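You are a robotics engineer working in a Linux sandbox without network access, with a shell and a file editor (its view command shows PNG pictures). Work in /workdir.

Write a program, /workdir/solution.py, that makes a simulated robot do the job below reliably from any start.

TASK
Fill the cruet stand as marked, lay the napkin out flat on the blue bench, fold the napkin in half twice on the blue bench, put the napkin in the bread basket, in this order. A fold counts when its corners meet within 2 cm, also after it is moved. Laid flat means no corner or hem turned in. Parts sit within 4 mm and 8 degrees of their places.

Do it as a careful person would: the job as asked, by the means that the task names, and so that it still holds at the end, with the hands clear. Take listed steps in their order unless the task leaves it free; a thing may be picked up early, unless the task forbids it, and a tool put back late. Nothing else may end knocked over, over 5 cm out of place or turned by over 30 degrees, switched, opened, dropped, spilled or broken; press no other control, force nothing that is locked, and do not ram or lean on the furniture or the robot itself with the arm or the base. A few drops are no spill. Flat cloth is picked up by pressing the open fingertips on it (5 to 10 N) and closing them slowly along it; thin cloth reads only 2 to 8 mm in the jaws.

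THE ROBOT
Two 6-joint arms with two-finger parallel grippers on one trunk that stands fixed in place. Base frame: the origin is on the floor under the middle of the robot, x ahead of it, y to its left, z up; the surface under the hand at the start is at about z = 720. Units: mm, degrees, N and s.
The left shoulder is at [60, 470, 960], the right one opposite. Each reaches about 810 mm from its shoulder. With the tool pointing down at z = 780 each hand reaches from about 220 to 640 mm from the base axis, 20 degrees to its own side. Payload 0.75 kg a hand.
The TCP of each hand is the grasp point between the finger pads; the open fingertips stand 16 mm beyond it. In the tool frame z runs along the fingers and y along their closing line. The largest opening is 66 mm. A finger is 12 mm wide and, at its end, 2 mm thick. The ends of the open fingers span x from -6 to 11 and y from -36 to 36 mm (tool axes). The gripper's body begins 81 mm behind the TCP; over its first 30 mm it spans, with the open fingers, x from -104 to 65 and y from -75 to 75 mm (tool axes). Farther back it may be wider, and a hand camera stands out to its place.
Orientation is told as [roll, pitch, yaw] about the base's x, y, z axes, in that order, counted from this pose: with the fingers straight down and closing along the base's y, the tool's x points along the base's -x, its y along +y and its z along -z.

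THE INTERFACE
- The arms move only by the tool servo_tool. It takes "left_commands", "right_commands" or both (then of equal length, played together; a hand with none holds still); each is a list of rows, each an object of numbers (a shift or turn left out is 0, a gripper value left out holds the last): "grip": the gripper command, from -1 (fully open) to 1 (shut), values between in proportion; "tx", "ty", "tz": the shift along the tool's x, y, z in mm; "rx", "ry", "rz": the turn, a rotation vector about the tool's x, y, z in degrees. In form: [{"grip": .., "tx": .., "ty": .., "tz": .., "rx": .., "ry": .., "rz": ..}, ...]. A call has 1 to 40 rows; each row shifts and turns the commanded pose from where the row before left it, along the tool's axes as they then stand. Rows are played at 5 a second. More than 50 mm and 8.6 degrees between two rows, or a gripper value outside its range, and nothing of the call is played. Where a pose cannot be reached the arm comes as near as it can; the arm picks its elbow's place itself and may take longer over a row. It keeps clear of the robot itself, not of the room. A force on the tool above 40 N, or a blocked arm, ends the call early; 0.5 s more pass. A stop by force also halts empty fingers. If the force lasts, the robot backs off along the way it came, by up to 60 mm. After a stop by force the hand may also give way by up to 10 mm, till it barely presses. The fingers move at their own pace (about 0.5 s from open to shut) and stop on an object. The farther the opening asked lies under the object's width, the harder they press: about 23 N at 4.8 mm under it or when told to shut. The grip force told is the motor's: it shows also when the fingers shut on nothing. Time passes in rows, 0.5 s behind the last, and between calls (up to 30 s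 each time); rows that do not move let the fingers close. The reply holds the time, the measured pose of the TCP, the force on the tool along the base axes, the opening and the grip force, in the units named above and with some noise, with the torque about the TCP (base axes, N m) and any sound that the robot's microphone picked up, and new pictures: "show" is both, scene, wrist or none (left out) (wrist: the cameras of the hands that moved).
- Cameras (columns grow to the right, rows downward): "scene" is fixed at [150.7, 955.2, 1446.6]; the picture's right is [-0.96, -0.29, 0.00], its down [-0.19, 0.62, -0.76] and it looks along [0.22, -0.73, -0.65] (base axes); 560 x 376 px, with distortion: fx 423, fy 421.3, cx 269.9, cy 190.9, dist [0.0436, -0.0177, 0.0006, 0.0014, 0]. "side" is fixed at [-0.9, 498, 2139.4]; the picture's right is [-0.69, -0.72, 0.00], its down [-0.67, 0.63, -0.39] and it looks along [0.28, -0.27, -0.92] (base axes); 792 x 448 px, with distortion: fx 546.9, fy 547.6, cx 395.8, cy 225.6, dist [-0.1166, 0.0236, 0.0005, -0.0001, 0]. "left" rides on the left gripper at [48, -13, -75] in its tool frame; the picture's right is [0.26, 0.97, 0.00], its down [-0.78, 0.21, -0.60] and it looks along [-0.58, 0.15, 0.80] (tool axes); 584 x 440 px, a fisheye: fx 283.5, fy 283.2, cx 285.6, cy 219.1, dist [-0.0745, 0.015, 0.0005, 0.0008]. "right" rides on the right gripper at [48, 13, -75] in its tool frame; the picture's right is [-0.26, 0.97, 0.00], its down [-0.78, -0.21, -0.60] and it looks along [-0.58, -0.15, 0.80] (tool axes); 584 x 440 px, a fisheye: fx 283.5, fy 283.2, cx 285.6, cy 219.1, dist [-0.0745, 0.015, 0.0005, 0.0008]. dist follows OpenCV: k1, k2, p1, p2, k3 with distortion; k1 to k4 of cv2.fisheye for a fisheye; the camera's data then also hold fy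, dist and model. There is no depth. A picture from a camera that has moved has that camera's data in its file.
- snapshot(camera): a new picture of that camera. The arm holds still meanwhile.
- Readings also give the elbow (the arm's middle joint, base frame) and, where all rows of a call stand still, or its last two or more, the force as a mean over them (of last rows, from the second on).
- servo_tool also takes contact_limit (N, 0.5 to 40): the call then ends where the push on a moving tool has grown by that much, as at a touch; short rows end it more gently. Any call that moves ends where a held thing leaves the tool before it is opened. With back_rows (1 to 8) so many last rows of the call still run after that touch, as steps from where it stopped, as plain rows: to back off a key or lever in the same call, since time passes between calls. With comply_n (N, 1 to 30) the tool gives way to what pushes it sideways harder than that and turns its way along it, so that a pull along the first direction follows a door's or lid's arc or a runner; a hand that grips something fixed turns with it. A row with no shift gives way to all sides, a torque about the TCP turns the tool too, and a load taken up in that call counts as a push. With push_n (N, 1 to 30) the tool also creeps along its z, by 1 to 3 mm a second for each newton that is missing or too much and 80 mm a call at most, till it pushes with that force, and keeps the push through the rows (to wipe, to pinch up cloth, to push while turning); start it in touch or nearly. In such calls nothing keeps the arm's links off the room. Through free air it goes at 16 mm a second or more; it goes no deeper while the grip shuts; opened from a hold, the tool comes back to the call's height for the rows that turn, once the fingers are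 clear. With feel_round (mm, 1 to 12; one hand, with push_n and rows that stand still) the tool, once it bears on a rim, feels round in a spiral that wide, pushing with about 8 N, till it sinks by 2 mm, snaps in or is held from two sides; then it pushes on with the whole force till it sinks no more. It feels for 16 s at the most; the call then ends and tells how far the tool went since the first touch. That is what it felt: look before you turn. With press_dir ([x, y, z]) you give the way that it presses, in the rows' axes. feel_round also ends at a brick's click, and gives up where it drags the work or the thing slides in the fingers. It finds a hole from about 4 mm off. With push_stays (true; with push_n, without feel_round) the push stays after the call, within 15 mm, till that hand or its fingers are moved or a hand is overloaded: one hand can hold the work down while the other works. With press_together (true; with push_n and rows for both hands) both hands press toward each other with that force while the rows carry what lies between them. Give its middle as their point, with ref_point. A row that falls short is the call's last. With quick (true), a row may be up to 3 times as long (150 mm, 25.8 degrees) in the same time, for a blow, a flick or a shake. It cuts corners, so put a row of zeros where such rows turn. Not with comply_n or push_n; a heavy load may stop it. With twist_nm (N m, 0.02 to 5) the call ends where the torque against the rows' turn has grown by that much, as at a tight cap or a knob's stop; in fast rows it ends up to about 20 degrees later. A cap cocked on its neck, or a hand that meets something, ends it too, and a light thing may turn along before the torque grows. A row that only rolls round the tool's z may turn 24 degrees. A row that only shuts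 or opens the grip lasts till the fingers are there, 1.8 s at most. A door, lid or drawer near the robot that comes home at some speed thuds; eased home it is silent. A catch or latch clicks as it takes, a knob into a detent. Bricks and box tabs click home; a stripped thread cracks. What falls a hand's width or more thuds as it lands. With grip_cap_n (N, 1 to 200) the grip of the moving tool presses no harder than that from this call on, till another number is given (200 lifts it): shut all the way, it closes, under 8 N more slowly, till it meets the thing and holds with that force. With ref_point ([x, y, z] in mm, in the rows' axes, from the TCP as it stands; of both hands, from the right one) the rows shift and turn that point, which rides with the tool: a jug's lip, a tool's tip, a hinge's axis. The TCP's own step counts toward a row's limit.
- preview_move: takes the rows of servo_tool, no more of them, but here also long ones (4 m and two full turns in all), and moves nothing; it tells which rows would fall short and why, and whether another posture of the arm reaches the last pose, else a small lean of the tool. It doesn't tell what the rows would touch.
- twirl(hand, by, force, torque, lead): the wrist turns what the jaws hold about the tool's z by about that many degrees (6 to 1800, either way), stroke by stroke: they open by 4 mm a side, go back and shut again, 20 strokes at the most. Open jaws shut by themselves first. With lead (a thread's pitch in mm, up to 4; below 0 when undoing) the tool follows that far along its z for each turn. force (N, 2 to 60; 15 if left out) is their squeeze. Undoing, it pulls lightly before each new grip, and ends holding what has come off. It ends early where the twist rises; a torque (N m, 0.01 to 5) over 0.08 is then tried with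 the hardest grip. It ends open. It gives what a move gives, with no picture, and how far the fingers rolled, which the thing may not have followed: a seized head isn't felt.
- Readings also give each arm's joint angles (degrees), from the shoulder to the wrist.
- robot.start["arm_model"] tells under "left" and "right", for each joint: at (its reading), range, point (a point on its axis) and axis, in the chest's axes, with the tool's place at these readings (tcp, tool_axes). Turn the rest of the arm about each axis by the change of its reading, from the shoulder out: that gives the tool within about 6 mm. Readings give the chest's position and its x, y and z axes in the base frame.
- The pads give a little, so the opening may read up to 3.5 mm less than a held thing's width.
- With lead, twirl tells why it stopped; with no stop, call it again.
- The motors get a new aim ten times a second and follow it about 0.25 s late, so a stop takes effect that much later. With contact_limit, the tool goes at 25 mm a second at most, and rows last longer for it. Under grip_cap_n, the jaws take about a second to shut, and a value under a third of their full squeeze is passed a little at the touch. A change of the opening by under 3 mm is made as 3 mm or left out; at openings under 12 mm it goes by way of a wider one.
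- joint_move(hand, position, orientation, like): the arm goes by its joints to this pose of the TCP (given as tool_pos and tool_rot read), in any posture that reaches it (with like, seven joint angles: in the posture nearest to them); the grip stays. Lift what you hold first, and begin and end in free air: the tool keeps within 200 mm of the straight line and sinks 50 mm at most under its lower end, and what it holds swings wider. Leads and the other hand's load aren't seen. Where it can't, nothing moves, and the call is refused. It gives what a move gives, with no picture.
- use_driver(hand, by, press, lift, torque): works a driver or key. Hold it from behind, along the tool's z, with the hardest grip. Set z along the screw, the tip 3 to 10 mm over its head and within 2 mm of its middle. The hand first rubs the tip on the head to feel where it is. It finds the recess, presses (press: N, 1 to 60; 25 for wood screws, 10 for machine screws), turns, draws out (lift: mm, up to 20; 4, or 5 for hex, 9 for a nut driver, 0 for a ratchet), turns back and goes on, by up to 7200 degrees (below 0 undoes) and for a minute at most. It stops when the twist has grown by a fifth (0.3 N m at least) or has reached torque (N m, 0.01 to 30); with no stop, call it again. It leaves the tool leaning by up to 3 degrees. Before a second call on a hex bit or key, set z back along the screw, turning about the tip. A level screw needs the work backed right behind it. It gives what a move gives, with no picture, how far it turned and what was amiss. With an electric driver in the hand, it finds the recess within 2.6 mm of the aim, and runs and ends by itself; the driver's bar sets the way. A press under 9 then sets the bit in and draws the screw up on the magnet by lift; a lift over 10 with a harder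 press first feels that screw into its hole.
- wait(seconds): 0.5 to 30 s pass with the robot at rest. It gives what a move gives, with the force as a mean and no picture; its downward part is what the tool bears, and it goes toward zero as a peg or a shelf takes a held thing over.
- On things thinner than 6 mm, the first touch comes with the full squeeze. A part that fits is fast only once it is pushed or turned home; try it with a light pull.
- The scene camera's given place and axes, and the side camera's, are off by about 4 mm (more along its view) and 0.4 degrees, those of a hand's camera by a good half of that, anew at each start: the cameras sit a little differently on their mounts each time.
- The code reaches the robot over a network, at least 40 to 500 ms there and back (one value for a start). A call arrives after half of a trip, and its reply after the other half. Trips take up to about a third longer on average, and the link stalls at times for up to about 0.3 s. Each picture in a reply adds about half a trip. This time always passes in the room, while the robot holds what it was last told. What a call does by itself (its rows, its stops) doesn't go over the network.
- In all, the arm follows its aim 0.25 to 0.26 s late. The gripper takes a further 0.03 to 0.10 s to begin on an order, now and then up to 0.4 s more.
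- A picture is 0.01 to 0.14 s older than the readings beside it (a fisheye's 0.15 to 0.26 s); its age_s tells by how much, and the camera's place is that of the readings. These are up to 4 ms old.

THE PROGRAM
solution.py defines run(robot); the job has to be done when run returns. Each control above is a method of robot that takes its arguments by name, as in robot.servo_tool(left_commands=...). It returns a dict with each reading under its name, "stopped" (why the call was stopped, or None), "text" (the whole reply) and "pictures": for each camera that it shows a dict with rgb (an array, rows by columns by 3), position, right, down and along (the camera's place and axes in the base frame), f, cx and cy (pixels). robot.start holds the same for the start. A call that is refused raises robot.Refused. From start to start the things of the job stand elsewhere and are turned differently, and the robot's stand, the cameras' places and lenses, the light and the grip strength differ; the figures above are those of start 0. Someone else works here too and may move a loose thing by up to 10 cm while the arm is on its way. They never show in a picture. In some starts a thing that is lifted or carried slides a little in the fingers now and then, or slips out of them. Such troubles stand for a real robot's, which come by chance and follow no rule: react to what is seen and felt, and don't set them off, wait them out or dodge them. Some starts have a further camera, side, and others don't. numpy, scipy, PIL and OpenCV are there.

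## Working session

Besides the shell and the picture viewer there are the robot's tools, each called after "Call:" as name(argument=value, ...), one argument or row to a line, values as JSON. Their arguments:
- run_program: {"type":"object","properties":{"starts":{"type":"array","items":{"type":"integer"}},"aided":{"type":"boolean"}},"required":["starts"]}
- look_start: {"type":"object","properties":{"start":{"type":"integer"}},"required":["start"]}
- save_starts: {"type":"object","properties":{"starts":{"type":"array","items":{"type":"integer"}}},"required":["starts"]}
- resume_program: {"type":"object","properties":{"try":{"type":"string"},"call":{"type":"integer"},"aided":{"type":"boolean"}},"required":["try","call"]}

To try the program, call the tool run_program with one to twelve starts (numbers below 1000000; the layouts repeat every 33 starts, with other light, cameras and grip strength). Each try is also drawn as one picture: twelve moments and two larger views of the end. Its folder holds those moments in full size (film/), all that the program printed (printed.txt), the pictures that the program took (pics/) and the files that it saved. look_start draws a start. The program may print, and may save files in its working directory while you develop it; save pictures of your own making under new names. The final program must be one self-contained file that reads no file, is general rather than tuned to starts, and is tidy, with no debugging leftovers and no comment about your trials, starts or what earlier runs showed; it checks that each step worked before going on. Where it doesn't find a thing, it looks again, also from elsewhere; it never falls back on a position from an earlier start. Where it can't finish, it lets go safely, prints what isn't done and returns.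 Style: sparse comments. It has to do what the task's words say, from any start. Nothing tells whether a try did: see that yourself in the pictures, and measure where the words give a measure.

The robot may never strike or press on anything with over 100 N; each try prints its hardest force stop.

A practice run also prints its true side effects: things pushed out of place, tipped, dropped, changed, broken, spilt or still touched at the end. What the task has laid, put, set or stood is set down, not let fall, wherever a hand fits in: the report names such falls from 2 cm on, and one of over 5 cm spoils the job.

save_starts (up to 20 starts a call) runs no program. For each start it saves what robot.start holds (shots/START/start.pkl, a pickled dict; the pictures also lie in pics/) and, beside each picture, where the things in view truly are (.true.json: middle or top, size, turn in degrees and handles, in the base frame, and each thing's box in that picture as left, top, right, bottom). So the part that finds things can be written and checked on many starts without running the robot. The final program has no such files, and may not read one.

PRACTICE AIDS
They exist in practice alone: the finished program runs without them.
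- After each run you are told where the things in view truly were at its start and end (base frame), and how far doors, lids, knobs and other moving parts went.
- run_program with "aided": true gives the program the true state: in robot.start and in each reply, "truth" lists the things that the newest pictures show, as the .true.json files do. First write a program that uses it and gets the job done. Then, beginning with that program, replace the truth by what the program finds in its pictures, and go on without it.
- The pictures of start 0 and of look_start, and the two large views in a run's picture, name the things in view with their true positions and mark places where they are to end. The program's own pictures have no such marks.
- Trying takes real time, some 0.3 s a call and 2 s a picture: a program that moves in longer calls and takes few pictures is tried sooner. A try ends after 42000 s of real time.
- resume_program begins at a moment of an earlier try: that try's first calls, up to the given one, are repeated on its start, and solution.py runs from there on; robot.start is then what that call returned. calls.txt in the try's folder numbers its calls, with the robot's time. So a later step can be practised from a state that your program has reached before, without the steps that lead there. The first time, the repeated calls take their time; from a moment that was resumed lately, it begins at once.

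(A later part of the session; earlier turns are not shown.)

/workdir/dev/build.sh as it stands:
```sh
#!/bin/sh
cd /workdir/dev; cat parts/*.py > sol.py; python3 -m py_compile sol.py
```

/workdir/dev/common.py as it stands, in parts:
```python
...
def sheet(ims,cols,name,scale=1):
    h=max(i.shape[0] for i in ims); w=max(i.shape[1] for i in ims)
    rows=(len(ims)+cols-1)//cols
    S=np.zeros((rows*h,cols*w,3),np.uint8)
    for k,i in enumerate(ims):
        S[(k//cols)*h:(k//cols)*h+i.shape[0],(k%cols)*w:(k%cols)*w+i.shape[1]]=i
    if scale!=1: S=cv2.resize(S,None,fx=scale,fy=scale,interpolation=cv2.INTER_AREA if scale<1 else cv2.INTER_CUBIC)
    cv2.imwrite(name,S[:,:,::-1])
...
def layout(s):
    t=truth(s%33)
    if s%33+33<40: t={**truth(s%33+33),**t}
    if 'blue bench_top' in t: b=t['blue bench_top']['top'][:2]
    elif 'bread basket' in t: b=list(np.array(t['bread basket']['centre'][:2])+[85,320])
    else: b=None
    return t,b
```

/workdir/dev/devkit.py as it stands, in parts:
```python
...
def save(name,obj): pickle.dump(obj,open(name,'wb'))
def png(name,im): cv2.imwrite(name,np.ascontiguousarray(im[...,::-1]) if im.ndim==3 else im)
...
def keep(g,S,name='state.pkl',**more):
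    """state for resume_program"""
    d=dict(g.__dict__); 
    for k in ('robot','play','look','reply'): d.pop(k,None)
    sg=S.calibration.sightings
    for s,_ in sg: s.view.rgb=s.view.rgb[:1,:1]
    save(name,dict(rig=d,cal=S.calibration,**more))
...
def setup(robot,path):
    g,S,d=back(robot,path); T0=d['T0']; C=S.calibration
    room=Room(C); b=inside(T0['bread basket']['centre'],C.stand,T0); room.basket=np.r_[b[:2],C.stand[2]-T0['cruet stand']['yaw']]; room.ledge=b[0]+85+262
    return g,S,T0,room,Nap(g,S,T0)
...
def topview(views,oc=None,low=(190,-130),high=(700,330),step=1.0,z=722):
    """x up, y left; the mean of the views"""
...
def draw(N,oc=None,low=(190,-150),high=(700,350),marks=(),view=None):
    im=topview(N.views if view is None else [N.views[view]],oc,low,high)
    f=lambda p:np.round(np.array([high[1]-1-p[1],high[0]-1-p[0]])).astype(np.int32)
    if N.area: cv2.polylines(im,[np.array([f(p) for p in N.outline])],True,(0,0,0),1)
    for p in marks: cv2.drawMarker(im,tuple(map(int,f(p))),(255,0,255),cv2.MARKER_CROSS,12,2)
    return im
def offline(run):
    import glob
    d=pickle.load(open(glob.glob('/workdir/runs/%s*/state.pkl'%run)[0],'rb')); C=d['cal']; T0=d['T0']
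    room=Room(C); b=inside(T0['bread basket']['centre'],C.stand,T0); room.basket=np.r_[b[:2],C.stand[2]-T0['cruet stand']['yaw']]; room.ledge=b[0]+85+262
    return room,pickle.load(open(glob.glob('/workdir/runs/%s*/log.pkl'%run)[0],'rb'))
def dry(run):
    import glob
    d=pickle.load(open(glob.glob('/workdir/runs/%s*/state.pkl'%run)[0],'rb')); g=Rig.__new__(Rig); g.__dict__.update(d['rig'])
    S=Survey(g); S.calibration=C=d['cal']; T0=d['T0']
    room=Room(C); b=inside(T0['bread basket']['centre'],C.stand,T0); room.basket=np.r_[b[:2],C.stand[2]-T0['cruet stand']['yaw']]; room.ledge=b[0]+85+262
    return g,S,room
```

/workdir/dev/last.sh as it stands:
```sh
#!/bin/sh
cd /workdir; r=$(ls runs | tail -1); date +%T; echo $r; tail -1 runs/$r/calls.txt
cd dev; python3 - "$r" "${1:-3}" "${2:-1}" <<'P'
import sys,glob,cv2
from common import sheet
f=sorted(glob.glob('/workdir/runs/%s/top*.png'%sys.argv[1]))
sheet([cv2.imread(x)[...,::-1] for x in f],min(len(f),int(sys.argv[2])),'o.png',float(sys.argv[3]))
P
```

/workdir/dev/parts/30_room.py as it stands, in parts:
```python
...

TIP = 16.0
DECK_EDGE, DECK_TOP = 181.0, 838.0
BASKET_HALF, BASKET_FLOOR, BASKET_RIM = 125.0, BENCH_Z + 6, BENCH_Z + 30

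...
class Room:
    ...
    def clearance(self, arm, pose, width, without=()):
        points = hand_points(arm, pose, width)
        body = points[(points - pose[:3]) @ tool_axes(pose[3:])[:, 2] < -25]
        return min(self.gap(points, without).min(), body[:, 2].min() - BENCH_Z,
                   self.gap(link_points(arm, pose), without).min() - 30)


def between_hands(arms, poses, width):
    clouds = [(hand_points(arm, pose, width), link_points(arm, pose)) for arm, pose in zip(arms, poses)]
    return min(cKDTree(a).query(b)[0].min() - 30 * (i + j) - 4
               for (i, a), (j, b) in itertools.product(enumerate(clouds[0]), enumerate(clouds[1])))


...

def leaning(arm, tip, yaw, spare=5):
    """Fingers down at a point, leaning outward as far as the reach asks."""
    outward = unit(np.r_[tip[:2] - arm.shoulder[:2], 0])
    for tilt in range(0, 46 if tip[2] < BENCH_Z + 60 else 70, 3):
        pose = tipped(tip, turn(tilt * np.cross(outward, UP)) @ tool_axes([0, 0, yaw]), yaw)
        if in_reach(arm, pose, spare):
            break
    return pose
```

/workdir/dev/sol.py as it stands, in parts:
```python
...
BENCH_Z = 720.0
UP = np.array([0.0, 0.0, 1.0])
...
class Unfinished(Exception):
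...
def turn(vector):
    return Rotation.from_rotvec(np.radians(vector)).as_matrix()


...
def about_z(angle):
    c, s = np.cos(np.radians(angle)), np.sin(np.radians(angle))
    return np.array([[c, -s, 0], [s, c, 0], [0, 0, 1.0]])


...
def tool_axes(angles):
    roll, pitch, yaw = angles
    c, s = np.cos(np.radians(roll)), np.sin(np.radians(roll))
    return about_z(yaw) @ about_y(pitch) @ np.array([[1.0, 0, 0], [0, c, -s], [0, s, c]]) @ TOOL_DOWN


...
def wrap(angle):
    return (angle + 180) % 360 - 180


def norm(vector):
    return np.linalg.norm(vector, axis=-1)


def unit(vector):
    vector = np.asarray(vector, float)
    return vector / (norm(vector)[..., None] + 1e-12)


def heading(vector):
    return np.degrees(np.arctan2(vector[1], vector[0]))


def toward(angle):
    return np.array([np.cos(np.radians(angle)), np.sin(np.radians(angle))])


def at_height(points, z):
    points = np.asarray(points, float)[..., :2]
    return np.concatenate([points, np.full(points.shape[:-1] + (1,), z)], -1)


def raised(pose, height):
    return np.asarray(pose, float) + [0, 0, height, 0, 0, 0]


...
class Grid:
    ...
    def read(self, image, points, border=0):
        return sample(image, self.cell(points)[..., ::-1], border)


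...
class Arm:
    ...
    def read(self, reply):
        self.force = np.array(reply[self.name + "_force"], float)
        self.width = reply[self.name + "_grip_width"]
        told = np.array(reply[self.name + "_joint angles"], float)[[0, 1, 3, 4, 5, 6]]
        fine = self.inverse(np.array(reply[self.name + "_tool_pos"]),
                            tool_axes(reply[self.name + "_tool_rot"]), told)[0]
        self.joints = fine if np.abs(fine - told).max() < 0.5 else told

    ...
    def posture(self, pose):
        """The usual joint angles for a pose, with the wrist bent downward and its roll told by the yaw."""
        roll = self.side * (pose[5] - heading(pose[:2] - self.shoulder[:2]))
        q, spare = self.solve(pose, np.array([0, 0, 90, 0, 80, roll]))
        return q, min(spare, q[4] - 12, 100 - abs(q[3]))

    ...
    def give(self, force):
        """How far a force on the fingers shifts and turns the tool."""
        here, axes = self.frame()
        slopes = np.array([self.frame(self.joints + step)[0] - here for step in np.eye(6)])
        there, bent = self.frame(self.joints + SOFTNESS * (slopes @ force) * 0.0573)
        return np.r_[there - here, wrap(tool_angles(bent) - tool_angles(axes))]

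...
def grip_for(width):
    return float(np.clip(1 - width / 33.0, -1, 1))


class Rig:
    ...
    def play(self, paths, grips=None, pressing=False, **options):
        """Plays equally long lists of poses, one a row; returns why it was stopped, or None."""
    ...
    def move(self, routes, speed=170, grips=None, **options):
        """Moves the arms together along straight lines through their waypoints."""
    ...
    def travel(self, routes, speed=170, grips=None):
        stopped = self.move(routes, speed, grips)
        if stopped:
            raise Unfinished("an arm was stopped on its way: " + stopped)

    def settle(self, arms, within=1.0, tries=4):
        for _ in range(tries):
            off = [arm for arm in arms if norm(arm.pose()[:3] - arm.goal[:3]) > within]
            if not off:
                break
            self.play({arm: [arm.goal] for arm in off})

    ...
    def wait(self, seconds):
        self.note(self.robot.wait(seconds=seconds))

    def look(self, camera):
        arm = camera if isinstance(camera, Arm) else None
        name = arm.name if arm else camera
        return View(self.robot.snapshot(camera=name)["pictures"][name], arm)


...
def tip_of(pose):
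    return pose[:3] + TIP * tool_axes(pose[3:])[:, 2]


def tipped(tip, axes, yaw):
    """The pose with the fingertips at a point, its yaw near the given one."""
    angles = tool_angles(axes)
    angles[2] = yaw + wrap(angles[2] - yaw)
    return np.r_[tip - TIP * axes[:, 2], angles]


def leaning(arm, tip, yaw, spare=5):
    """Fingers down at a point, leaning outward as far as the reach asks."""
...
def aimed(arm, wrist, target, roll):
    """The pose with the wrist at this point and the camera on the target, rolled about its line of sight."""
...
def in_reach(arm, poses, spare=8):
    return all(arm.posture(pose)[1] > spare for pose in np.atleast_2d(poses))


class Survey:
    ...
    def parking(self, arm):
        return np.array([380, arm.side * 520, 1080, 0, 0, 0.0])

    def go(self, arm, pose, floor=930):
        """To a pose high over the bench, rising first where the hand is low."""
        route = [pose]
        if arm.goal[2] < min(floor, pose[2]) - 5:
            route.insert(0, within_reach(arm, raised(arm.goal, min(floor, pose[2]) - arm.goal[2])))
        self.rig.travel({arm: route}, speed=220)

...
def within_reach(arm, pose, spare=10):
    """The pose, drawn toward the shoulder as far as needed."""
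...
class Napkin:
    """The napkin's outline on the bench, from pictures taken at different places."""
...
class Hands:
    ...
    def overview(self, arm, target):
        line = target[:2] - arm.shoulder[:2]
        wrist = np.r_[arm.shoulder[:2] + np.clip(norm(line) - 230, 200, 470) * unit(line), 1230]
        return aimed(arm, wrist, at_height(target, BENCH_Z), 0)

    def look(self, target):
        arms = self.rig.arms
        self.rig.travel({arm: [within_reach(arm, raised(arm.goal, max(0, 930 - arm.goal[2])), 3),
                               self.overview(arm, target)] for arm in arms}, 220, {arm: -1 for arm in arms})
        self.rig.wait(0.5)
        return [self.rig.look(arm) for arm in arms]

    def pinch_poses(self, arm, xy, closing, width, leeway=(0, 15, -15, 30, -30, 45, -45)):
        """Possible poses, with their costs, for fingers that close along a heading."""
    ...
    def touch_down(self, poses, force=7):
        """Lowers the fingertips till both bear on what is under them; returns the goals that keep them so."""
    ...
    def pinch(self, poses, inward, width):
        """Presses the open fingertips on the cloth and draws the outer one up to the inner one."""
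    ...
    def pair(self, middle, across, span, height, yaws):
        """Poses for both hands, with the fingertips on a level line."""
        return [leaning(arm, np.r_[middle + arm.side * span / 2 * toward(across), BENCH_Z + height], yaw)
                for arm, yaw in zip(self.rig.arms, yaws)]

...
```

View /workdir/dev/o.png

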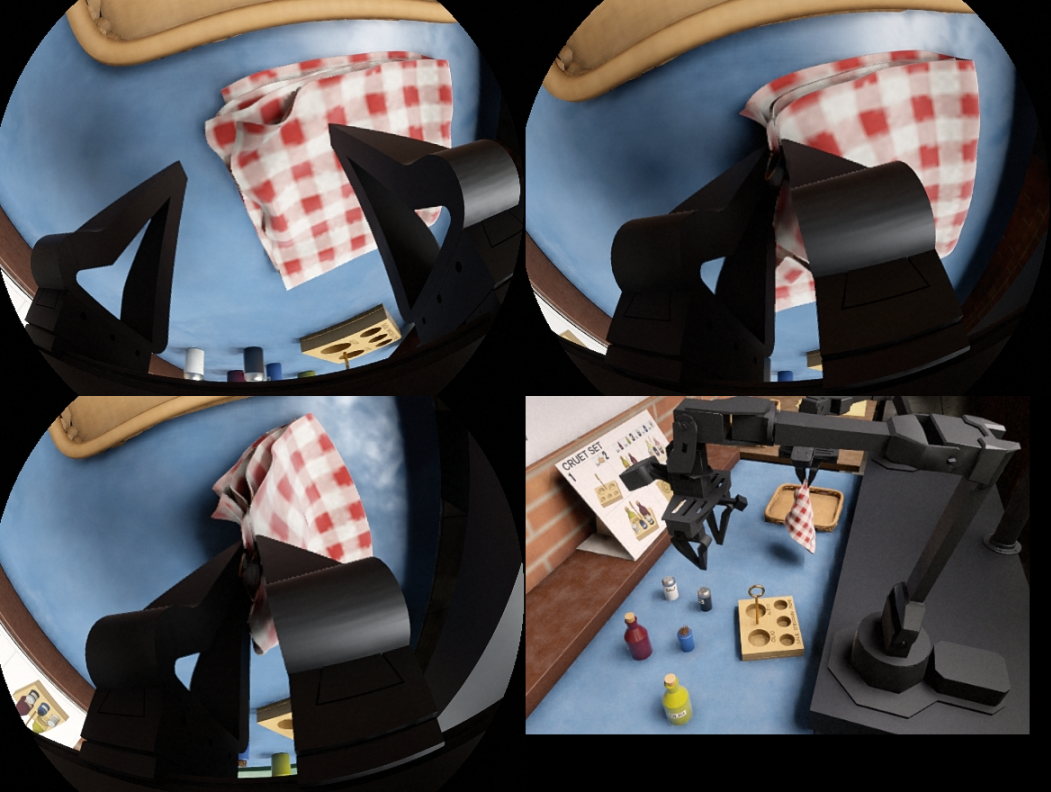

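```bash
cd /workdir; cat > solution.py <<'E'
import sys; sys.path.insert(0,'/workdir/dev')
from devkit import *
def run(robot):
    g,S,T0,room,nap=setup(robot,'041_start0'); L,R=g.arms; H=Hands(g,S,room); k=0
    W=52
    d=toward(180); xy=np.array([436-W/2,-36.])
    c,pose=H.pinch_poses(R,xy,180,W,(0,))[0]
    pose=tipped(tip_of(pose),turn([0,np.degrees(3/W),0])@tool_axes(pose[3:]),pose[5])
    g.travel({L:[S.parking(L)],R:[raised(pose,150)]},220); g.travel({R:[raised(pose,50)]})
    H.pinch({R:pose},{R:d},W)
    at=lambda xy,h:leaning(R,np.r_[xy,720+h],pose[5])
    here=xy+W/2*d; b=room.basket[:2]; e=toward(135)
    g.move({R:[at(here,25)]},60); print(R.width); nap('up')
    g.move({R:[at(here+40*e,100),at(here+80*e,235)]},100); print(R.width); nap('high')
    end=b+[90-42,-90+24]
    g.move({R:[at(b+95*e,235)]},130); g.wait(1); png('top0.png',g.look('scene').rgb)
    g.move({R:[at(b+95*e,200),at(b+35*e,160),at(end,26)]},90); g.wait(0.5); print(R.width); nap('over')
    H.floor[R]+=6
    goals=H.touch_down({R:at(end,13)},3)
    f=np.linspace(0,1,5)[1:]
    g.play({R:[goals[R]+np.r_[-x*12*d,0,0,0,0] for x in f]},{R:1+f*(grip_for(28)-1)},pressing=True)
    g.travel({R:[at(end-12*d,70)]},80); g.wait(.5); nap('free'); png('top1.png',g.look(R).rgb)
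    p=end+12*d
    g.travel({R:[at(p,70),at(p,25)]},80,{R:1}); g.settle([R],2,2)
    goals=H.touch_down({R:at(p,13)},4); f=np.linspace(0,1,11)[1:]
    g.play({R:[goals[R]+np.r_[-x*31*d,0,0,0,0] for x in f]},{R:1+f*(grip_for(62)-1)},pressing=True)
    g.travel({R:[raised(R.pose(),60)]}); g.wait(.5); nap('spread'); png('top2.png',g.look(R).rgb)
    S.go(R,H.overview(R,room.basket)); g.wait(0.5); v=g.look(R); oc=nap('free')
    png('top3.png',topview([v],oc,(190,-400),(560,0),z=730))
E
```

```text
(no output)
```

Call:
resume_program(
  try="041_start0",
  call=288,
  aided=true,
)

```text
start 0: the program ran to its end; ended at 448 s after 35 calls; force stops 0; side effects: none; picture: runs/046_start0/film.png
truly, at the start (base frame, mm): cruet stand middle [320.0, 361.0, 798.0], turned -67.0 degrees; oil flask middle [430.0, 620.0, 783.0], turned -153.0 degrees; vinegar flask middle [584.0, 507.0, 783.0], turned 114.0 degrees; salt shaker middle [603.0, 321.0, 752.0], turned -137.0 degrees; pepper shaker middle [499.0, 333.0, 752.0], turned 139.0 degrees; toothpick pot middle [489.0, 464.0, 753.0], turned 77.0 degrees; napkin middle [479.0, 103.0, 743.0], its own corners [[418.0, 142.0, 724.0], [473.0, 30.0, 730.0], [584.0, 75.0, 725.0], [467.0, 248.0, 722.0]], 25% lying open; blue bench top [440.0, 110.0, 720.0], turned -90.0 degrees; bread basket top [355.0, -210.0, 726.0], turned -90.0 degrees; bread basket middle [355.0, -210.0, 735.0], turned -90.0 degrees
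truly, at the end (base frame, mm): cruet stand middle [320.0, 361.0, 798.0], turned -67.0 degrees; oil flask middle [430.0, 620.0, 783.0], turned -153.0 degrees; vinegar flask middle [584.0, 507.0, 783.0], turned 114.0 degrees; salt shaker middle [603.0, 321.0, 752.0], turned -137.0 degrees; pepper shaker middle [499.0, 333.0, 752.0], turned 139.0 degrees; toothpick pot middle [489.0, 464.0, 753.0], turned 77.0 degrees; napkin middle [364.0, -217.0, 734.0], its own corners [[419.0, -304.0, 730.0], [422.0, -298.0, 729.0], [437.0, -296.0, 727.0], [440.0, -285.0, 727.0]], 24% lying open; blue bench top [440.0, 110.0, 720.0], turned -90.0 degrees; bread basket top [355.0, -210.0, 726.0], turned -90.0 degrees; bread basket middle [355.0, -210.0, 735.0], turned -90.0 degrees
right [410.9 -36.  741.    3.3   0.   90. ] [-23.4   1.    3.2] 3.6 [7.4 7.4 1.2]
[(3.4, np.float64(732.9))]
3.4
up [[392, -46, 743], [384, -33, 750], [384, -37, 751], [381, -31, 774]] 0.24 774.0 
3.4
high [[331, 9, 948], [324, 21, 955], [324, 17, 957], [320, 23, 979]] 0.1 979.0 
3.4
over [[407, -289, 742], [396, -278, 749], [396, -283, 751], [393, -276, 773]] 0.21 773.0 
free [[410, -299, 736], [412, -289, 730], [419, -292, 729], [427, -282, 737]] 0.23 755.0 
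spread [[410, -306, 730], [413, -300, 729], [428, -298, 727], [432, -287, 727]] 0.24 753.0 
free [[410, -306, 730], [413, -300, 729], [428, -298, 727], [432, -287, 727]] 0.24 753.0
```

```bash
cd /workdir; dev/last.sh 2 0.9
```

```text
18:44:16
046_start0
323 448.3 s snapshot
```

View /workdir/dev/o.png

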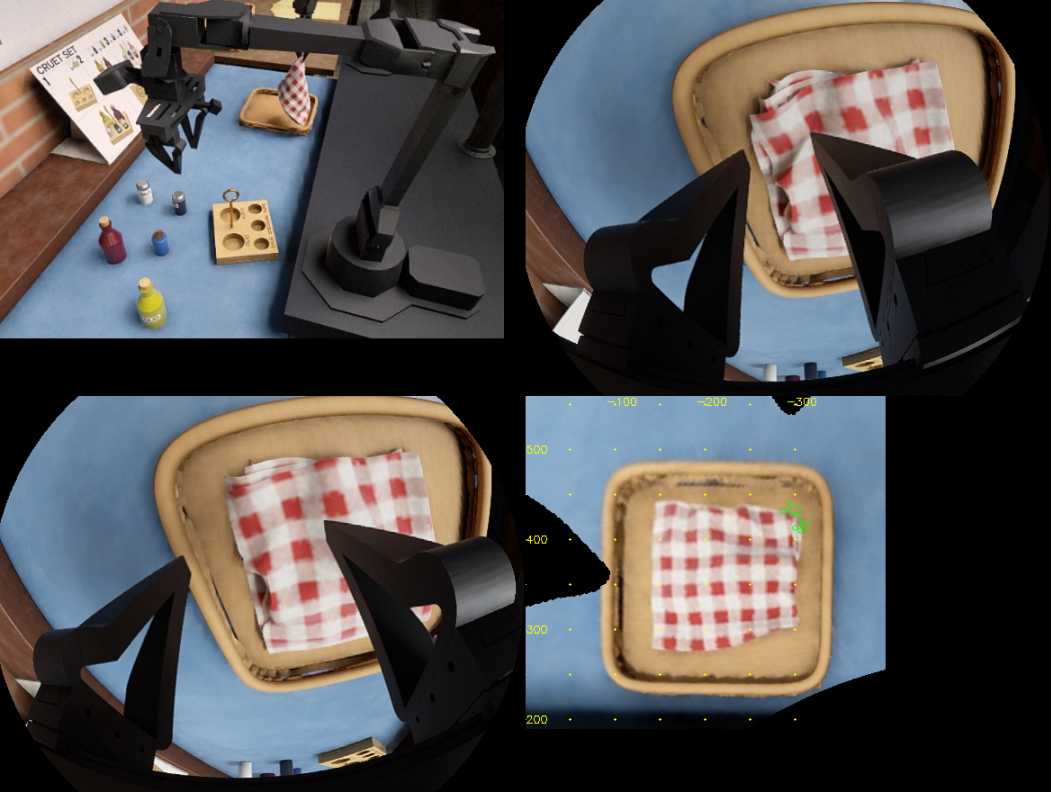

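```bash
cd /workdir; cp solution.py dev/x_stow.py; cd dev; cat > e1.py <<'E'
from devkit import *
from common import sheet
ims=[]
for r in ('033','032'):
    room,log=offline(r); N=Napkin(log['views'],room); print(log['oc'],N.area)
    ims.append(draw(N,log['oc'],low=(170,-150),high=(680,330),view=1))
sheet(ims,2,'o.png',1.2)
E
python3 e1.py
```

```text
[[551.3 -76.1 724. ]
 [237.1 -37.1 722. ]
 [254.6 256.6 727. ]
 [570.1 228.6 721. ]] 99331.0
[[565.4 -71.4 723. ]
 [244.4 -66.3 722. ]
 [260.4 200.4 721. ]
 [499.2 189.1 724. ]] 89446.5
```

View /workdir/dev/o.png

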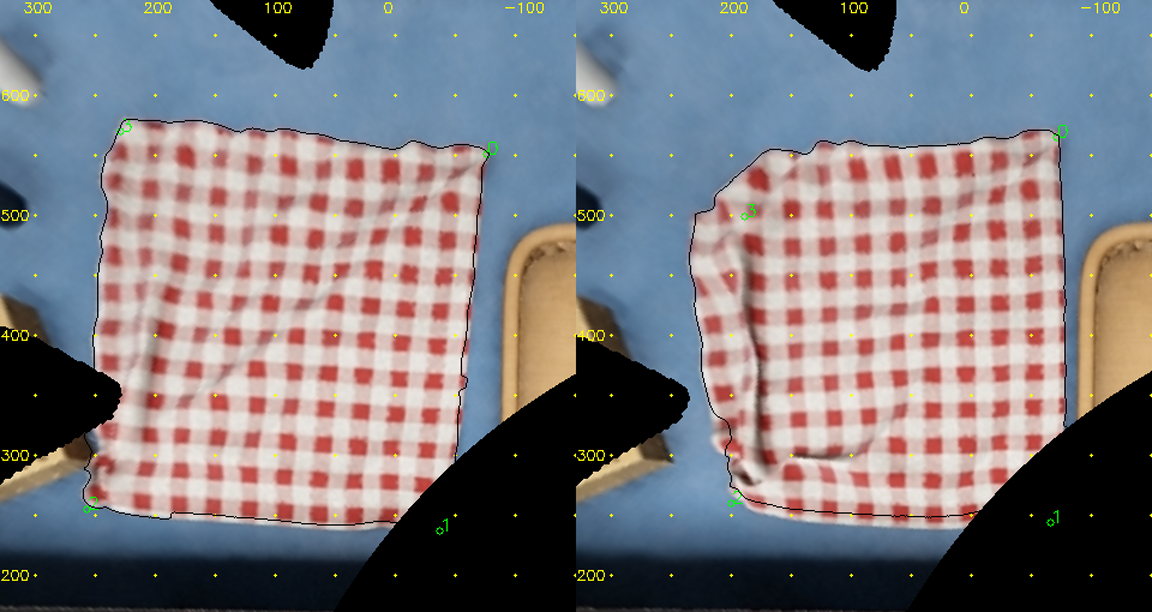

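```bash
cd /workdir/dev; cat > e2.py <<'E'
from devkit import *
from common import layout
for s in range(33):
    t,b=layout(s); st=t['cruet stand']; c=np.array(st['centre'][:2]); cs=np.array([[85,70],[85,-70],[-85,70],[-85,-70]])@about_z(st['yaw'])[:2,:2].T+c
    lo=b[1]-320+125; k=cs[:,1].argmin()
    print(s,int(b[0]),'strip',int(lo),int(cs[k,1]),'w',int(cs[k,1]-lo),'standx',int(cs[:,0].min()),int(cs[:,0].max()),'yaw',int(st['yaw']),'nap',np.round(t['napkin']['centre'][:2]).astype(int) if 'napkin' in t else None, t.get('napkin',{}).get('lies_open'))
E
python3 e2.py
```

```text
0 440 strip -85 255 w 340 standx 222 417 yaw -67 nap [479 103] 0.25
1 440 strip -235 209 w 444 standx 185 350 yaw -81 nap [404 -35] 0.2
2 440 strip -85 336 w 421 standx 206 351 yaw -88 nap [372 159] 0.19
3 490 strip -85 325 w 410 standx 270 410 yaw -90 nap [428  91] 0.24
4 390 strip -135 276 w 411 standx 160 315 yaw -85 nap [311 103] 0.19
5 490 strip -285 75 w 360 standx 257 414 yaw -84 nap [ 446 -140] 0.18
6 440 strip -35 305 w 340 standx 234 407 yaw 102 nap [385  96] 0.27
7 440 strip -235 182 w 417 standx 192 365 yaw -78 nap [363  -3] 0.23
8 490 strip -85 311 w 396 standx 242 399 yaw -84 nap [419  93] 0.2
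9 390 strip -185 230 w 415 standx 156 335 yaw -105 nap [337 -23] 0.24
10 440 strip -35 303 w 338 standx 210 403 yaw -68 nap [316 155] 0.24
11 440 strip -135 306 w 441 standx 191 334 yaw -91 nap [397  38] 0.19
12 440 strip -135 208 w 343 standx 218 397 yaw -75 nap [434  63] 0.25
13 390 strip -135 212 w 347 standx 152 315 yaw -98 nap [377  78] 0.16
14 490 strip -85 332 w 417 standx 259 408 yaw -93 nap [479  94] 0.24
15 490 strip -85 336 w 421 standx 328 487 yaw -83 nap [471  75] 0.2
16 390 strip -185 247 w 432 standx 169 358 yaw -110 nap [379 -39] 0.2
17 440 strip -235 200 w 435 standx 206 351 yaw -88 nap [313 -20] 0.21
18 440 strip -235 198 w 433 standx 190 339 yaw -87 nap [339  -8] 0.22
19 440 strip -135 251 w 386 standx 265 432 yaw -80 nap [455  41] 0.22
20 440 strip -135 256 w 391 standx 207 370 yaw 98 nap [440  74] 0.23
21 440 strip -35 338 w 373 standx 196 381 yaw -108 nap [388  86] 0.21
22 490 strip -85 355 w 440 standx 237 412 yaw -77 nap [447 136] 0.24
23 390 strip -235 175 w 410 standx 170 310 yaw -90 nap [264 -36] 0.16
24 390 strip -85 332 w 417 standx 225 394 yaw -79 nap [383  70] 0.21
25 390 strip -185 197 w 382 standx 153 316 yaw -98 nap [336 -31] 0.22
26 440 strip -135 200 w 335 standx 264 407 yaw 91 nap [431  22] 0.19
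27 390 strip -185 188 w 373 standx 220 393 yaw -78 nap [415  15] 0.27
28 440 strip -135 208 w 343 standx 274 433 yaw -97 nap [430  45] 0.22
29 440 strip -135 295 w 430 standx 192 341 yaw -93 nap [358  32] 0.17
30 440 strip -135 202 w 337 standx 199 356 yaw -84 nap [405  46] 0.27
31 440 strip -135 287 w 422 standx 238 381 yaw -89 nap [341  54] 0.19
32 440 strip -235 205 w 440 standx 187 388 yaw -63 nap [385 -78] 0.17
```

```bash
cd /workdir/dev; cp parts/70_cloth.py old_70.py; cat > parts/70_cloth.py <<'E'


# ---------------------------------------------------------------- handling the napkin

SIDE = 320.0
BITE = 45.0


class Hold:
    """A pinch at a point; its fingers close along a heading, which leads into the cloth."""

    def __init__(self, arm, point, inward, yaw, pitch, width=BITE):
        self.arm, self.point, self.inward = arm, np.asarray(point, float), inward
        self.yaw, self.pitch, self.width = yaw, pitch, width
        self.shut = self.point + width / 2 * toward(inward)

    def pose(self, xy, height=0, spin=0, pitch=None):
        yaw = self.yaw + spin
        axes = tool_axes([0, self.pitch if pitch is None else pitch, yaw])
        return tipped(at_height(xy, TOUCH_Z + height), axes, yaw)

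    def carried(self, xy, height, spin=0, pitch=None):
        return leaned(self.arm, self.pose(xy, height, spin, pitch))


class Hands:
    def __init__(self, rig, survey, room):
        self.rig, self.survey, self.room = rig, survey, room
        self.shots = []

    def overview(self, arm, target):
        line = target[:2] - arm.shoulder[:2]
        wrist = np.r_[arm.shoulder[:2] + np.clip(norm(line) - 230, 200, 470) * unit(line), 1230]
        return aimed(arm, wrist, at_height(target, BENCH_Z), 0)

    def look(self, target):
        arms = self.rig.arms
        self.rig.travel({arm: [within_reach(arm, raised(arm.goal, max(0, 930 - arm.goal[2])), 3),
                               self.overview(arm, target)] for arm in arms}, 220, {arm: -1 for arm in arms})
        self.rig.wait(0.5)
        return [self.rig.look(arm) for arm in arms]

    def level_pitch(self, arm, xy, yaw, width):
        """The least tilt at which both fingertips can be set on a point, or None."""
        for pitch in sorted(range(-42, 43, 6), key=abs):
            pose = tipped(at_height(xy, TOUCH_Z), tool_axes([0, pitch, yaw]), yaw)
            if in_reach(arm, pose, 4) and self.room.clearance(arm, pose, width) > 5:
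                return pitch
        return None

    def holds(self, arm, point, inward, width=BITE, leeway=(0,)):
        """Possible pinches at a point, with their costs, the cheapest first."""
        radial, found = heading(point - arm.shoulder[:2]), []
        for off, flip in itertools.product(leeway, (0, 180)):
            yaw = radial + wrap(inward + off - 90 + flip - radial)
            pitch = self.level_pitch(arm, point, yaw, width)
            if pitch is not None:
                cost = abs(off) + 0.7 * abs(pitch) + 0.1 * abs(yaw - radial)
                found.append((cost, Hold(arm, point, inward + off, yaw, pitch, width)))
        return sorted(found, key=lambda entry: entry[0])

    def touch_down(self, poses, force=7):
        """Lowers the fingertips till both bear on what is under them; returns the goals that keep them so."""
        pushes = {arm: arm.give(-force * UP) for arm in poses}
        goals = {arm: pose + pushes[arm] for arm, pose in poses.items()}
        for _ in range(6):
            self.rig.move({arm: [goal] for arm, goal in goals.items()}, 40, pressing=True)
            done = True
            for arm, pose in poses.items():
                now = arm.pose()
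                held, roll = now[2] - goals[arm][2], pose[3] - now[3]
                if held < -0.6 * pushes[arm][2]:
                    goals[arm][2], done = now[2] + pushes[arm][2], False
                if abs(roll) > 0.2:
                    goals[arm][3], done = goals[arm][3] + roll, False
            if done:
                break
        return goals

    def work_jaws(self, goals, inward, width):
        """Shuts or opens the jaws on the bench; the finger that lies toward inward stands still."""
        travel = max(abs(width - arm.width) for arm in goals)
        done = np.r_[np.linspace(0, 1, int(travel / 4.5) + 2)[1:], 1, 1]
        paths, grips = {}, {}
        for arm, goal in goals.items():
            closing = tool_axes(goal[3:])[:, 1]
            shift = closing * np.sign(closing[:2] @ inward[arm]) * (arm.width - width) / 2
            paths[arm] = goal + done[:, None] * np.r_[shift, 0, 0, 0]
            grips[arm] = arm.grip + done * (grip_for(width) - arm.grip)
        self.rig.play(paths, grips, pressing=True)

    def unload(self, arms):
        self.rig.play({arm: [raised(arm.pose(), rise) for rise in (-2, 1, 1, 1, 3)] for arm in arms}, pressing=True)

    def pinch(self, poses, inward, width):
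        """Presses the open fingertips on the cloth and gathers it between them."""
        rig = self.rig
        rig.travel({arm: [raised(pose, 12)] for arm, pose in poses.items()}, 90, {arm: grip_for(width) for arm in poses})
        rig.settle(list(poses), 2.5, 2)
        self.work_jaws(self.touch_down(poses), inward, 0)
        self.unload(poses)
        print("pinch", [(arm.width, tip_of(arm.pose()).round(1)) for arm in poses])

    def fits(self, route, width=4):
        arms = self.rig.arms
        return all(all(map(in_reach, arms, poses, (3, 3))) and between_hands(arms, poses, width) > 10
                   and min(map(self.room.clearance, arms, poses, (width, width))) > 4 for poses in route)

    def carry(self, route, speed=150, **options):
        return self.rig.move(dict(zip(self.rig.arms, zip(*route))), speed, **options)

    def spread(self, holds, way, square):
        rig, arms = self.rig, self.rig.arms
        line = holds[0].shut - holds[1].shut
        span, across, middle = norm(line), heading(line), (holds[0].shut + holds[1].shut) / 2
        spins = [wrap(90 + 90 * way + (0 if square else arm.side * way * 45) - hold.inward) for arm, hold in zip(arms, holds)]
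        first, last = (600, 287) if way < 0 else (215, 540)
        pitches = [self.level_pitch(h.arm, [last, self.middle + h.arm.side * 148], h.yaw + s, BITE) for h, s in zip(holds, spins)]
        print(spins, pitches)

        def bar(middle, span, height, across=90, f=1):
            return [h.carried(middle + h.arm.side * span / 2 * toward(across), height, f * s, h.pitch + f * (p - h.pitch))
                    for h, s, p in zip(holds, spins, pitches)]

        centre = np.array([420, self.middle])
        route = [bar(middle + f * (centre - middle), span - 6, 60 + 260 * f, across + f * wrap(90 - across), f) for f in np.linspace(0, 1, 5)]
        print(self.fits(route))
        poses = {hold.arm: hold.pose(hold.point) for hold in holds}
        rig.travel({arm: [within_reach(arm, raised(pose, 180), 4), raised(pose, 60)] for arm, pose in poses.items()}, 220)
        self.pinch(poses, {hold.arm: toward(hold.inward) for hold in holds}, BITE)
        print(self.carry(route[:1], 90), [arm.width for arm in arms])
        if min(arm.width for arm in arms) < 1.2:
            raise Unfinished("miss")
        print(self.carry(route[1:]))
        for want in np.arange(span + 6, 330, 10):
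            st = self.carry([bar(centre, want, 320)], 60, pressing=True)
            got = norm(tip_of(arms[0].pose()) - tip_of(arms[1].pose()))
            print(round(want), round(want - got, 1), end="; ")
            if st or want - got > 5:
                break
        span = got - 3
        self.debug("hang")
        at = lambda x, height: bar(np.array([x, self.middle]), span, height)
        hang = SIDE - 50
        lay = [at(first, hang + 15), at(first + way * 70, hang - 28), at(last, 14)]
        print(self.fits(lay), [[round(a.posture(p)[1]) for a, p in zip(arms, ps)] for ps in lay])
        self.carry(lay[:1])
        rig.wait(0.7)
        self.debug("start")
        self.carry(lay[1:], 120)
        self.debug("laid")
        goals = self.touch_down(dict(zip(arms, at(last, 0))), 4)
        self.work_jaws(goals, {hold.arm: toward(hold.inward + spin) for hold, spin in zip(holds, spins)}, BITE + 4)
        rig.travel({arm: [within_reach(arm, raised(arm.pose(), 70), 3)] for arm in arms})
E
python3 - <<'E'
import re
p='/workdir/dev/parts/30_room.py'; s=open(p).read()
s=s[:s.index('def leaning')]+'''def leaned(arm, pose, spare=5):
    """The pose, leaning outward about the fingertips as far as the reach asks."""
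    tip, axes = tip_of(pose), tool_axes(pose[3:])
    hinge = np.cross(unit(np.r_[tip[:2] - arm.shoulder[:2], 0]), UP)
    for tilt in range(0, 46 if tip[2] < BENCH_Z + 60 else 76, 3):
        moved = tipped(tip, turn(tilt * hinge) @ axes, pose[5])
        if in_reach(arm, moved, spare):
            break
    return moved


def leaning(arm, tip, yaw, spare=5):
    return leaned(arm, tipped(tip, tool_axes([0, 0, yaw]), yaw), spare)
'''
s=s.replace("TIP = 16.0\n","TIP = 16.0\nTOUCH_Z = BENCH_Z + 5\n")
open(p,'w').write(s)
E
./build.sh; cat > e1.py <<'E'
from devkit import *
g,S,room=dry('033'); H=Hands(g,S,room); L,R=g.arms
for a,p in ((L,(286,236.)),(R,(269,-27.))):
    for c,h in H.holds(a,np.array(p),-3,leeway=(0,)): print(a.name,c,h.yaw,h.pitch)
for a in g.arms:
  for yaw in (90,-90): print(a.name,yaw,[H.level_pitch(a,[x,85+a.side*148],yaw,45) for x in (262,270,287,500,520,540,560)])
E
python3 e1.py
```

```text
left 4.700365210349509 -93.00000000000001 0
left 13.299634789650492 86.99999999999999 0
right 2.2257155575414203 87.0 0
right 15.77428444245858 -93.0 0
left 90 [0, 0, 0, 0, 0, 0, 0]
left -90 [0, 0, 0, 0, 0, 0, 0]
right 90 [6, 6, 0, -6, -18, -24, None]
right -90 [0, 0, 0, 6, 18, 24, None]
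```

```bash
cd /workdir; cat >> dev/devkit.py <<'E'
class Shots:
    """numbered pictures + a log of views with the true corners"""
    def __init__(s,g,H,room,nap): s.g,s.H,s.room,s.nap,s.k,s.log=g,H,room,nap,0,[]; H.debug=s.debug; s.pics=()
    def put(s,im): png('top%02d.png'%s.k,im); s.k+=1
    def debug(s,tag):
        s.nap(tag)
        if tag in s.pics: s.put(s.g.look('scene').rgb)
    def __call__(s,target=None,tag='free'):
        V=s.H.look(np.array([400,s.H.middle] if target is None else target,float)); oc=s.nap(tag); N=Napkin(V,s.room)
        m=s.H.middle; s.put(draw(N,oc,(180,m-230),(660,m+230),view=int(m<0 or 1))); s.log.append(dict(views=V,oc=oc)); save('log.pkl',s.log); return N,oc
E
cat > solution.py <<'E'
import sys; sys.path.insert(0,'/workdir/dev')
from devkit import *
def run(robot):
    g,S,T0,room,nap=setup(robot,'033_start0'); L,R=g.arms; H=Hands(g,S,room); H.middle=83; shot=Shots(g,H,room,nap); shot.pics=('start',)
    holds=[H.holds(a,np.array(p),-3)[0][1] for a,p in ((L,(286,236.)),(R,(269,-27.)))]
    H.spread(holds,-1,True); shot(); keep(g,S,T0=T0)
E
```

```text
(no output)
```

Call:
resume_program(
  try="033_start0",
  call=243,
  aided=true,
)

```text
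start 0: the program ran to its end; ended at 362 s after 26 calls; force stops 0; side effects: none; picture: runs/047_start0/film.png
truly, at the start (base frame, mm): cruet stand middle [320.0, 361.0, 798.0], turned -67.0 degrees; oil flask middle [430.0, 620.0, 783.0], turned -153.0 degrees; vinegar flask middle [584.0, 507.0, 783.0], turned 114.0 degrees; salt shaker middle [603.0, 321.0, 752.0], turned -137.0 degrees; pepper shaker middle [499.0, 333.0, 752.0], turned 139.0 degrees; toothpick pot middle [489.0, 464.0, 753.0], turned 77.0 degrees; napkin middle [479.0, 103.0, 743.0], its own corners [[418.0, 142.0, 724.0], [473.0, 30.0, 730.0], [584.0, 75.0, 725.0], [467.0, 248.0, 722.0]], 25% lying open; blue bench top [440.0, 110.0, 720.0], turned -90.0 degrees; bread basket top [355.0, -210.0, 726.0], turned -90.0 degrees; bread basket middle [355.0, -210.0, 735.0], turned -90.0 degrees
truly, at the end (base frame, mm): cruet stand middle [320.0, 361.0, 798.0], turned -67.0 degrees; oil flask middle [430.0, 620.0, 783.0], turned -153.0 degrees; vinegar flask middle [584.0, 507.0, 783.0], turned 114.0 degrees; salt shaker middle [603.0, 321.0, 752.0], turned -137.0 degrees; pepper shaker middle [499.0, 333.0, 752.0], turned 139.0 degrees; toothpick pot middle [489.0, 464.0, 753.0], turned 77.0 degrees; napkin middle [385.0, 93.0, 724.0], its own corners [[549.0, -73.0, 724.0], [232.0, -46.0, 721.0], [229.0, 231.0, 725.0], [521.0, 230.0, 721.0]], 85% lying open; blue bench top [440.0, 110.0, 720.0], turned -90.0 degrees; bread basket top [355.0, -210.0, 726.0], turned -90.0 degrees; bread basket middle [355.0, -210.0, 735.0], turned -90.0 degrees
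[3, 3] [0, 6]
False
pinch [(2.7, array([311.3, 232. , 731. ])), (2.1, array([288.2, -25.2, 728.4]))]
None [2.7, 2.1]
None
270 7.5; hang [[423, -52, 757], [409, -59, 1017], [397, 238, 1042], [416, 239, 789]] 0.09 1058.0 
False [[7, 14], [23, 12], [25, 24]]
start [[620, -60, 726], [599, -57, 978], [577, 234, 1000], [591, 226, 751]] 0.09 1021.0 
laid [[567, -65, 725], [284, -45, 720], [276, 235, 732], [525, 224, 721]] 0.76 751.0 
free [[545, -78, 724], [229, -44, 721], [232, 233, 725], [524, 226, 721]] 0.85 742.0
```

```bash
cd /workdir; dev/last.sh 2 1.1
```

```text
18:50:08
047_start0
269 362.4 s snapshot
```

View /workdir/dev/o.png

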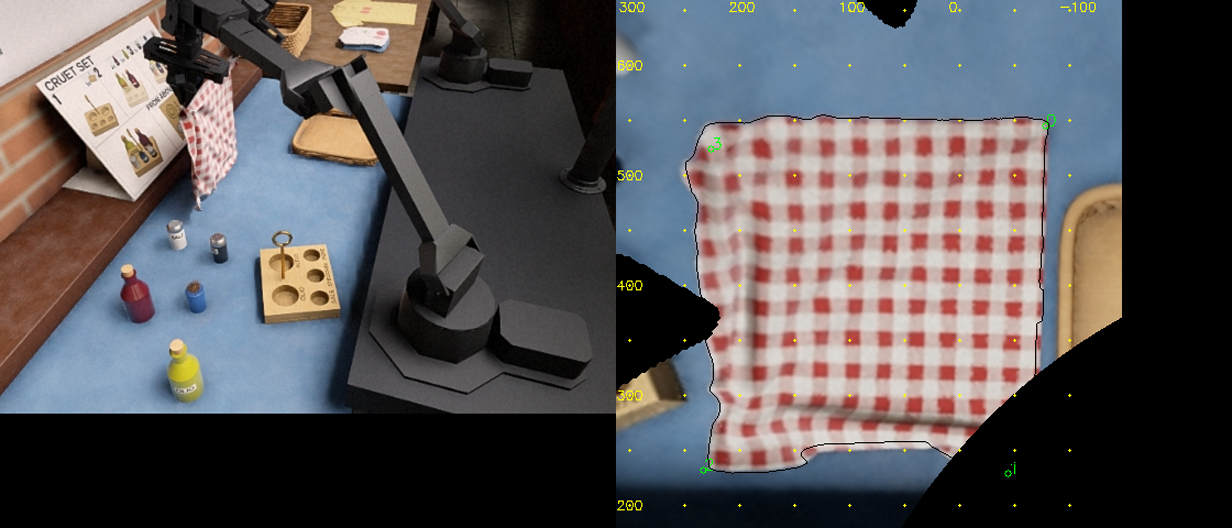

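```bash
cd /workdir; cd dev; cat >> parts/70_cloth.py <<'E'

    def touches(self, arm, points):
        """Ways to lead the shut fingertips through points on the bench, the most upright first."""
        radial, found = heading(np.mean(points, 0) - arm.shoulder[:2]), []
        leans = [np.zeros(3)] + [np.r_[tilt * toward(radial + 90 + way), 0]
                                 for tilt in (10, 20, 30, 40) for way in range(0, 360, 45)]
        for yaw in radial + np.array([0, 45, -45, 90, -90, 135, -135]):
            route, cost = [], 0.1 * abs(yaw - radial)
            for xy in points:
                for lean in leans:
                    pose = tipped(at_height(xy, TOUCH_Z), turn(lean) @ tool_axes([0, 0, yaw]), yaw)
                    if in_reach(arm, pose, 4) and self.room.clearance(arm, pose, 4) > 5:
                        route.append(pose)
                        cost += norm(lean) / len(points)
                        break
            if len(route) == len(points):
                found.append((cost, np.array(route)))
        return sorted(found, key=lambda entry: entry[0])

    def bear_down(self, poses, forces):
        """Sets shut fingertips on the bench; returns by how much each goal lies off its pose."""
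        rig = self.rig
        rig.travel({arm: [within_reach(arm, raised(pose, 130), 4), raised(pose, 14)] for arm, pose in poses.items()},
                   200, {arm: 1 for arm in poses})
        rig.settle(list(poses), 3, 2)
        goals = self.touch_down(poses, forces)
        return {arm: goals[arm] - pose for arm, pose in poses.items()}

    def iron(self, arm, ends, pin=None, force=3):
        rig, other = self.rig, self.rig.other(arm)
        strokes = self.touches(arm, np.linspace(*ends, 4))
        if pin is None:
            route, poses = strokes[0][1], {}
        else:
            pairs = sorted(itertools.product(strokes, self.touches(other, [pin])), key=lambda p: p[0][0] + p[1][0])
            route, held = next((a, b[0]) for (_, a), (_, b) in pairs if between_hands((arm, other), (a[0], b[0]), 4) > 10)
            poses = {other: held}
        poses[arm] = route[0]
        print("iron", route[[0, -1]], poses.get(other))
        offsets = self.bear_down(poses, {arm: force, other: 9})
        rig.move({arm: route[1:] + offsets[arm]}, 60, pressing=True)
        print("   ", [(tip_of(a.pose()), a.force) for a in poses])
        rig.travel({a: [within_reach(a, raised(a.pose(), 70), 3)] for a in poses})
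E
python3 - <<'E'
p='/workdir/dev/parts/70_cloth.py'; s=open(p).read()
s=s.replace("pushes = {arm: arm.give(-force * UP) for arm in poses}","pushes = {arm: arm.give(-(force[arm] if isinstance(force, dict) else force) * UP) for arm in poses}")
open(p,'w').write(s)
E
./build.sh; cat > e1.py <<'E'
from devkit import *
import time
g,S,room=dry('047'); H=Hands(g,S,room); L,R=g.arms
t=time.time()
for ends,pin in ((((340,135),(235,240)),(430,10)),(((440,135),(550,245)),(350,10))):
  st=H.touches(L,np.linspace(*ends,4)); pn=H.touches(R,[pin])
  pairs = sorted(itertools.product(st,pn), key=lambda p: p[0][0] + p[1][0])
  for (c,a),(d,b) in pairs[:3]: print(c,d,a[[0,-1]],b,between_hands((L,R),(a[0],b[0]),4))
print(time.time()-t)
E
python3 e1.py
cat > ../solution.py <<'E'
import sys; sys.path.insert(0,'/workdir/dev')
from devkit import *
def run(robot):
    g,S,T0,room,nap=setup(robot,'047_start0'); L,R=g.arms; H=Hands(g,S,room); H.middle=83; shot=Shots(g,H,room,nap)
    H.iron(L,((340,135),(235,240)),(430,10)); shot()
    H.iron(L,((440,135),(552,247)),(350,10)); shot()
    H.iron(R,((340,30),(235,-72)),(430,150)); shot()
    keep(g,S,T0=T0)
E
```

```text
5.0 9.999999999999998 [[340.  135.  741.    0.    0.  -51.2]
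 [240.4 239.4 740.  -14.4  14.  -52.9]] [[427.2   9.6 740.8  -7.1  -7.1  52.8]] -1.7265421081864614
5.0 14.499999999999998 [[340.  135.  741.    0.    0.  -51.2]
 [240.4 239.4 740.  -14.4  14.  -52.9]] [[427.2   9.6 740.8 -10.    0.   97.4]] -1.447702451642483
5.0 14.499999999999998 [[340.  135.  741.    0.    0.  -51.2]
 [240.4 239.4 740.  -14.4  14.  -52.9]] [[427.2   9.6 740.8   0.  -10.    7.4]] -1.927633181971777
0.0 0.0 [[440.  135.  741.    0.    0.  -32.8]
 [550.  245.  741.    0.    0.  -32.8]] [[350.   10.  741.    0.    0.   58.9]] 0.7925557777753349
0.0 4.499999999999999 [[440.  135.  741.    0.    0.  -32.8]
 [550.  245.  741.    0.    0.  -32.8]] [[350.   10.  741.    0.    0.  103.9]] 3.0336915657513286
0.0 4.5 [[440.  135.  741.    0.    0.  -32.8]
 [550.  245.  741.    0.    0.  -32.8]] [[350.   10.  741.    0.    0.   13.9]] 1.7761229623423977
0.14870238304138184
```

```bash
cd /workdir/dev; python3 - <<'E'
p='/workdir/dev/parts/70_cloth.py'; s=open(p).read()
s=s.replace("def touches(self, arm, points):","def touches(self, arm, points, beside=None):")
s=s.replace("""                    if in_reach(arm, pose, 4) and self.room.clearance(arm, pose, 4) > 5:
                        route""","""                    if in_reach(arm, pose, 4) and self.room.clearance(arm, pose, 4) > 5 and (
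                            beside is None or between_hands((arm, self.rig.other(arm)), (pose, beside), 4) > 15):
                        route""")
s=s.replace("""            pairs = sorted(itertools.product(strokes, self.touches(other, [pin])), key=lambda p: p[0][0] + p[1][0])
            route, held = next((a, b[0]) for (_, a), (_, b) in pairs if between_hands((arm, other), (a[0], b[0]), 4) > 10)
            poses = {other: held}
""","""            pairs = [(a + b, route, held[0]) for a, route in strokes[:3] for b, held in self.touches(other, [pin], route[0])]
            _, route, held = min(pairs, key=lambda pair: pair[0])
            poses = {other: held}
""")
s=s.replace("""        rig.travel({arm: [within_reach(arm, raised(pose, 130), 4), raised(pose, 14)] for arm, pose in poses.items()},
                   200,""","""        rig.travel({arm: [within_reach(arm, raised(pose, 130) + [0, 40 * arm.side, 0, 0, 0, 0], 4), raised(pose, 14)]
                    for arm, pose in poses.items()},
                   200,""")
open(p,'w').write(s)
E
./build.sh; cat > e1.py <<'E'
from devkit import *
import time
g,S,room=dry('047'); H=Hands(g,S,room); L,R=g.arms
t=time.time()
for A,B,ends,pin in ((L,R,((340,135),(235,240)),(430,10)),(L,R,((440,135),(550,245)),(350,10)),(R,L,((340,30),(235,-72)),(430,150))):
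  st=H.touches(A,np.linspace(*ends,4))
  pairs = [(a + b, route, held[0]) for a, route in st[:3] for b, held in H.touches(B, [pin], route[0])]
  c,a,b=min(pairs,key=lambda p:p[0]); print(c,a[[0,-1]],b)
print(time.time()-t)
E
python3 e1.py
```

```text
19.5 [[340.  135.  741.    0.    0.   -6.2]
 [238.4 235.7 740.   14.4  14.   -4.4]] [430.4   7.2 740.8   7.1  -7.1  51.9]
13.5 [[440.  135.  741.    0.    0.  -32.8]
 [550.  245.  741.    0.    0.  -32.8]] [350.   10.  741.    0.    0.  193.9]Traceback (most recent call last):
  File "/workdir/dev/e1.py", line 8, in <module>
    c,a,b=min(pairs,key=lambda p:p[0]); print(c,a[[0,-1]],b)
          ~~~^^^^^^^^^^^^^^^^^^^^^^^^^
ValueError: min() iterable argument is empty
```

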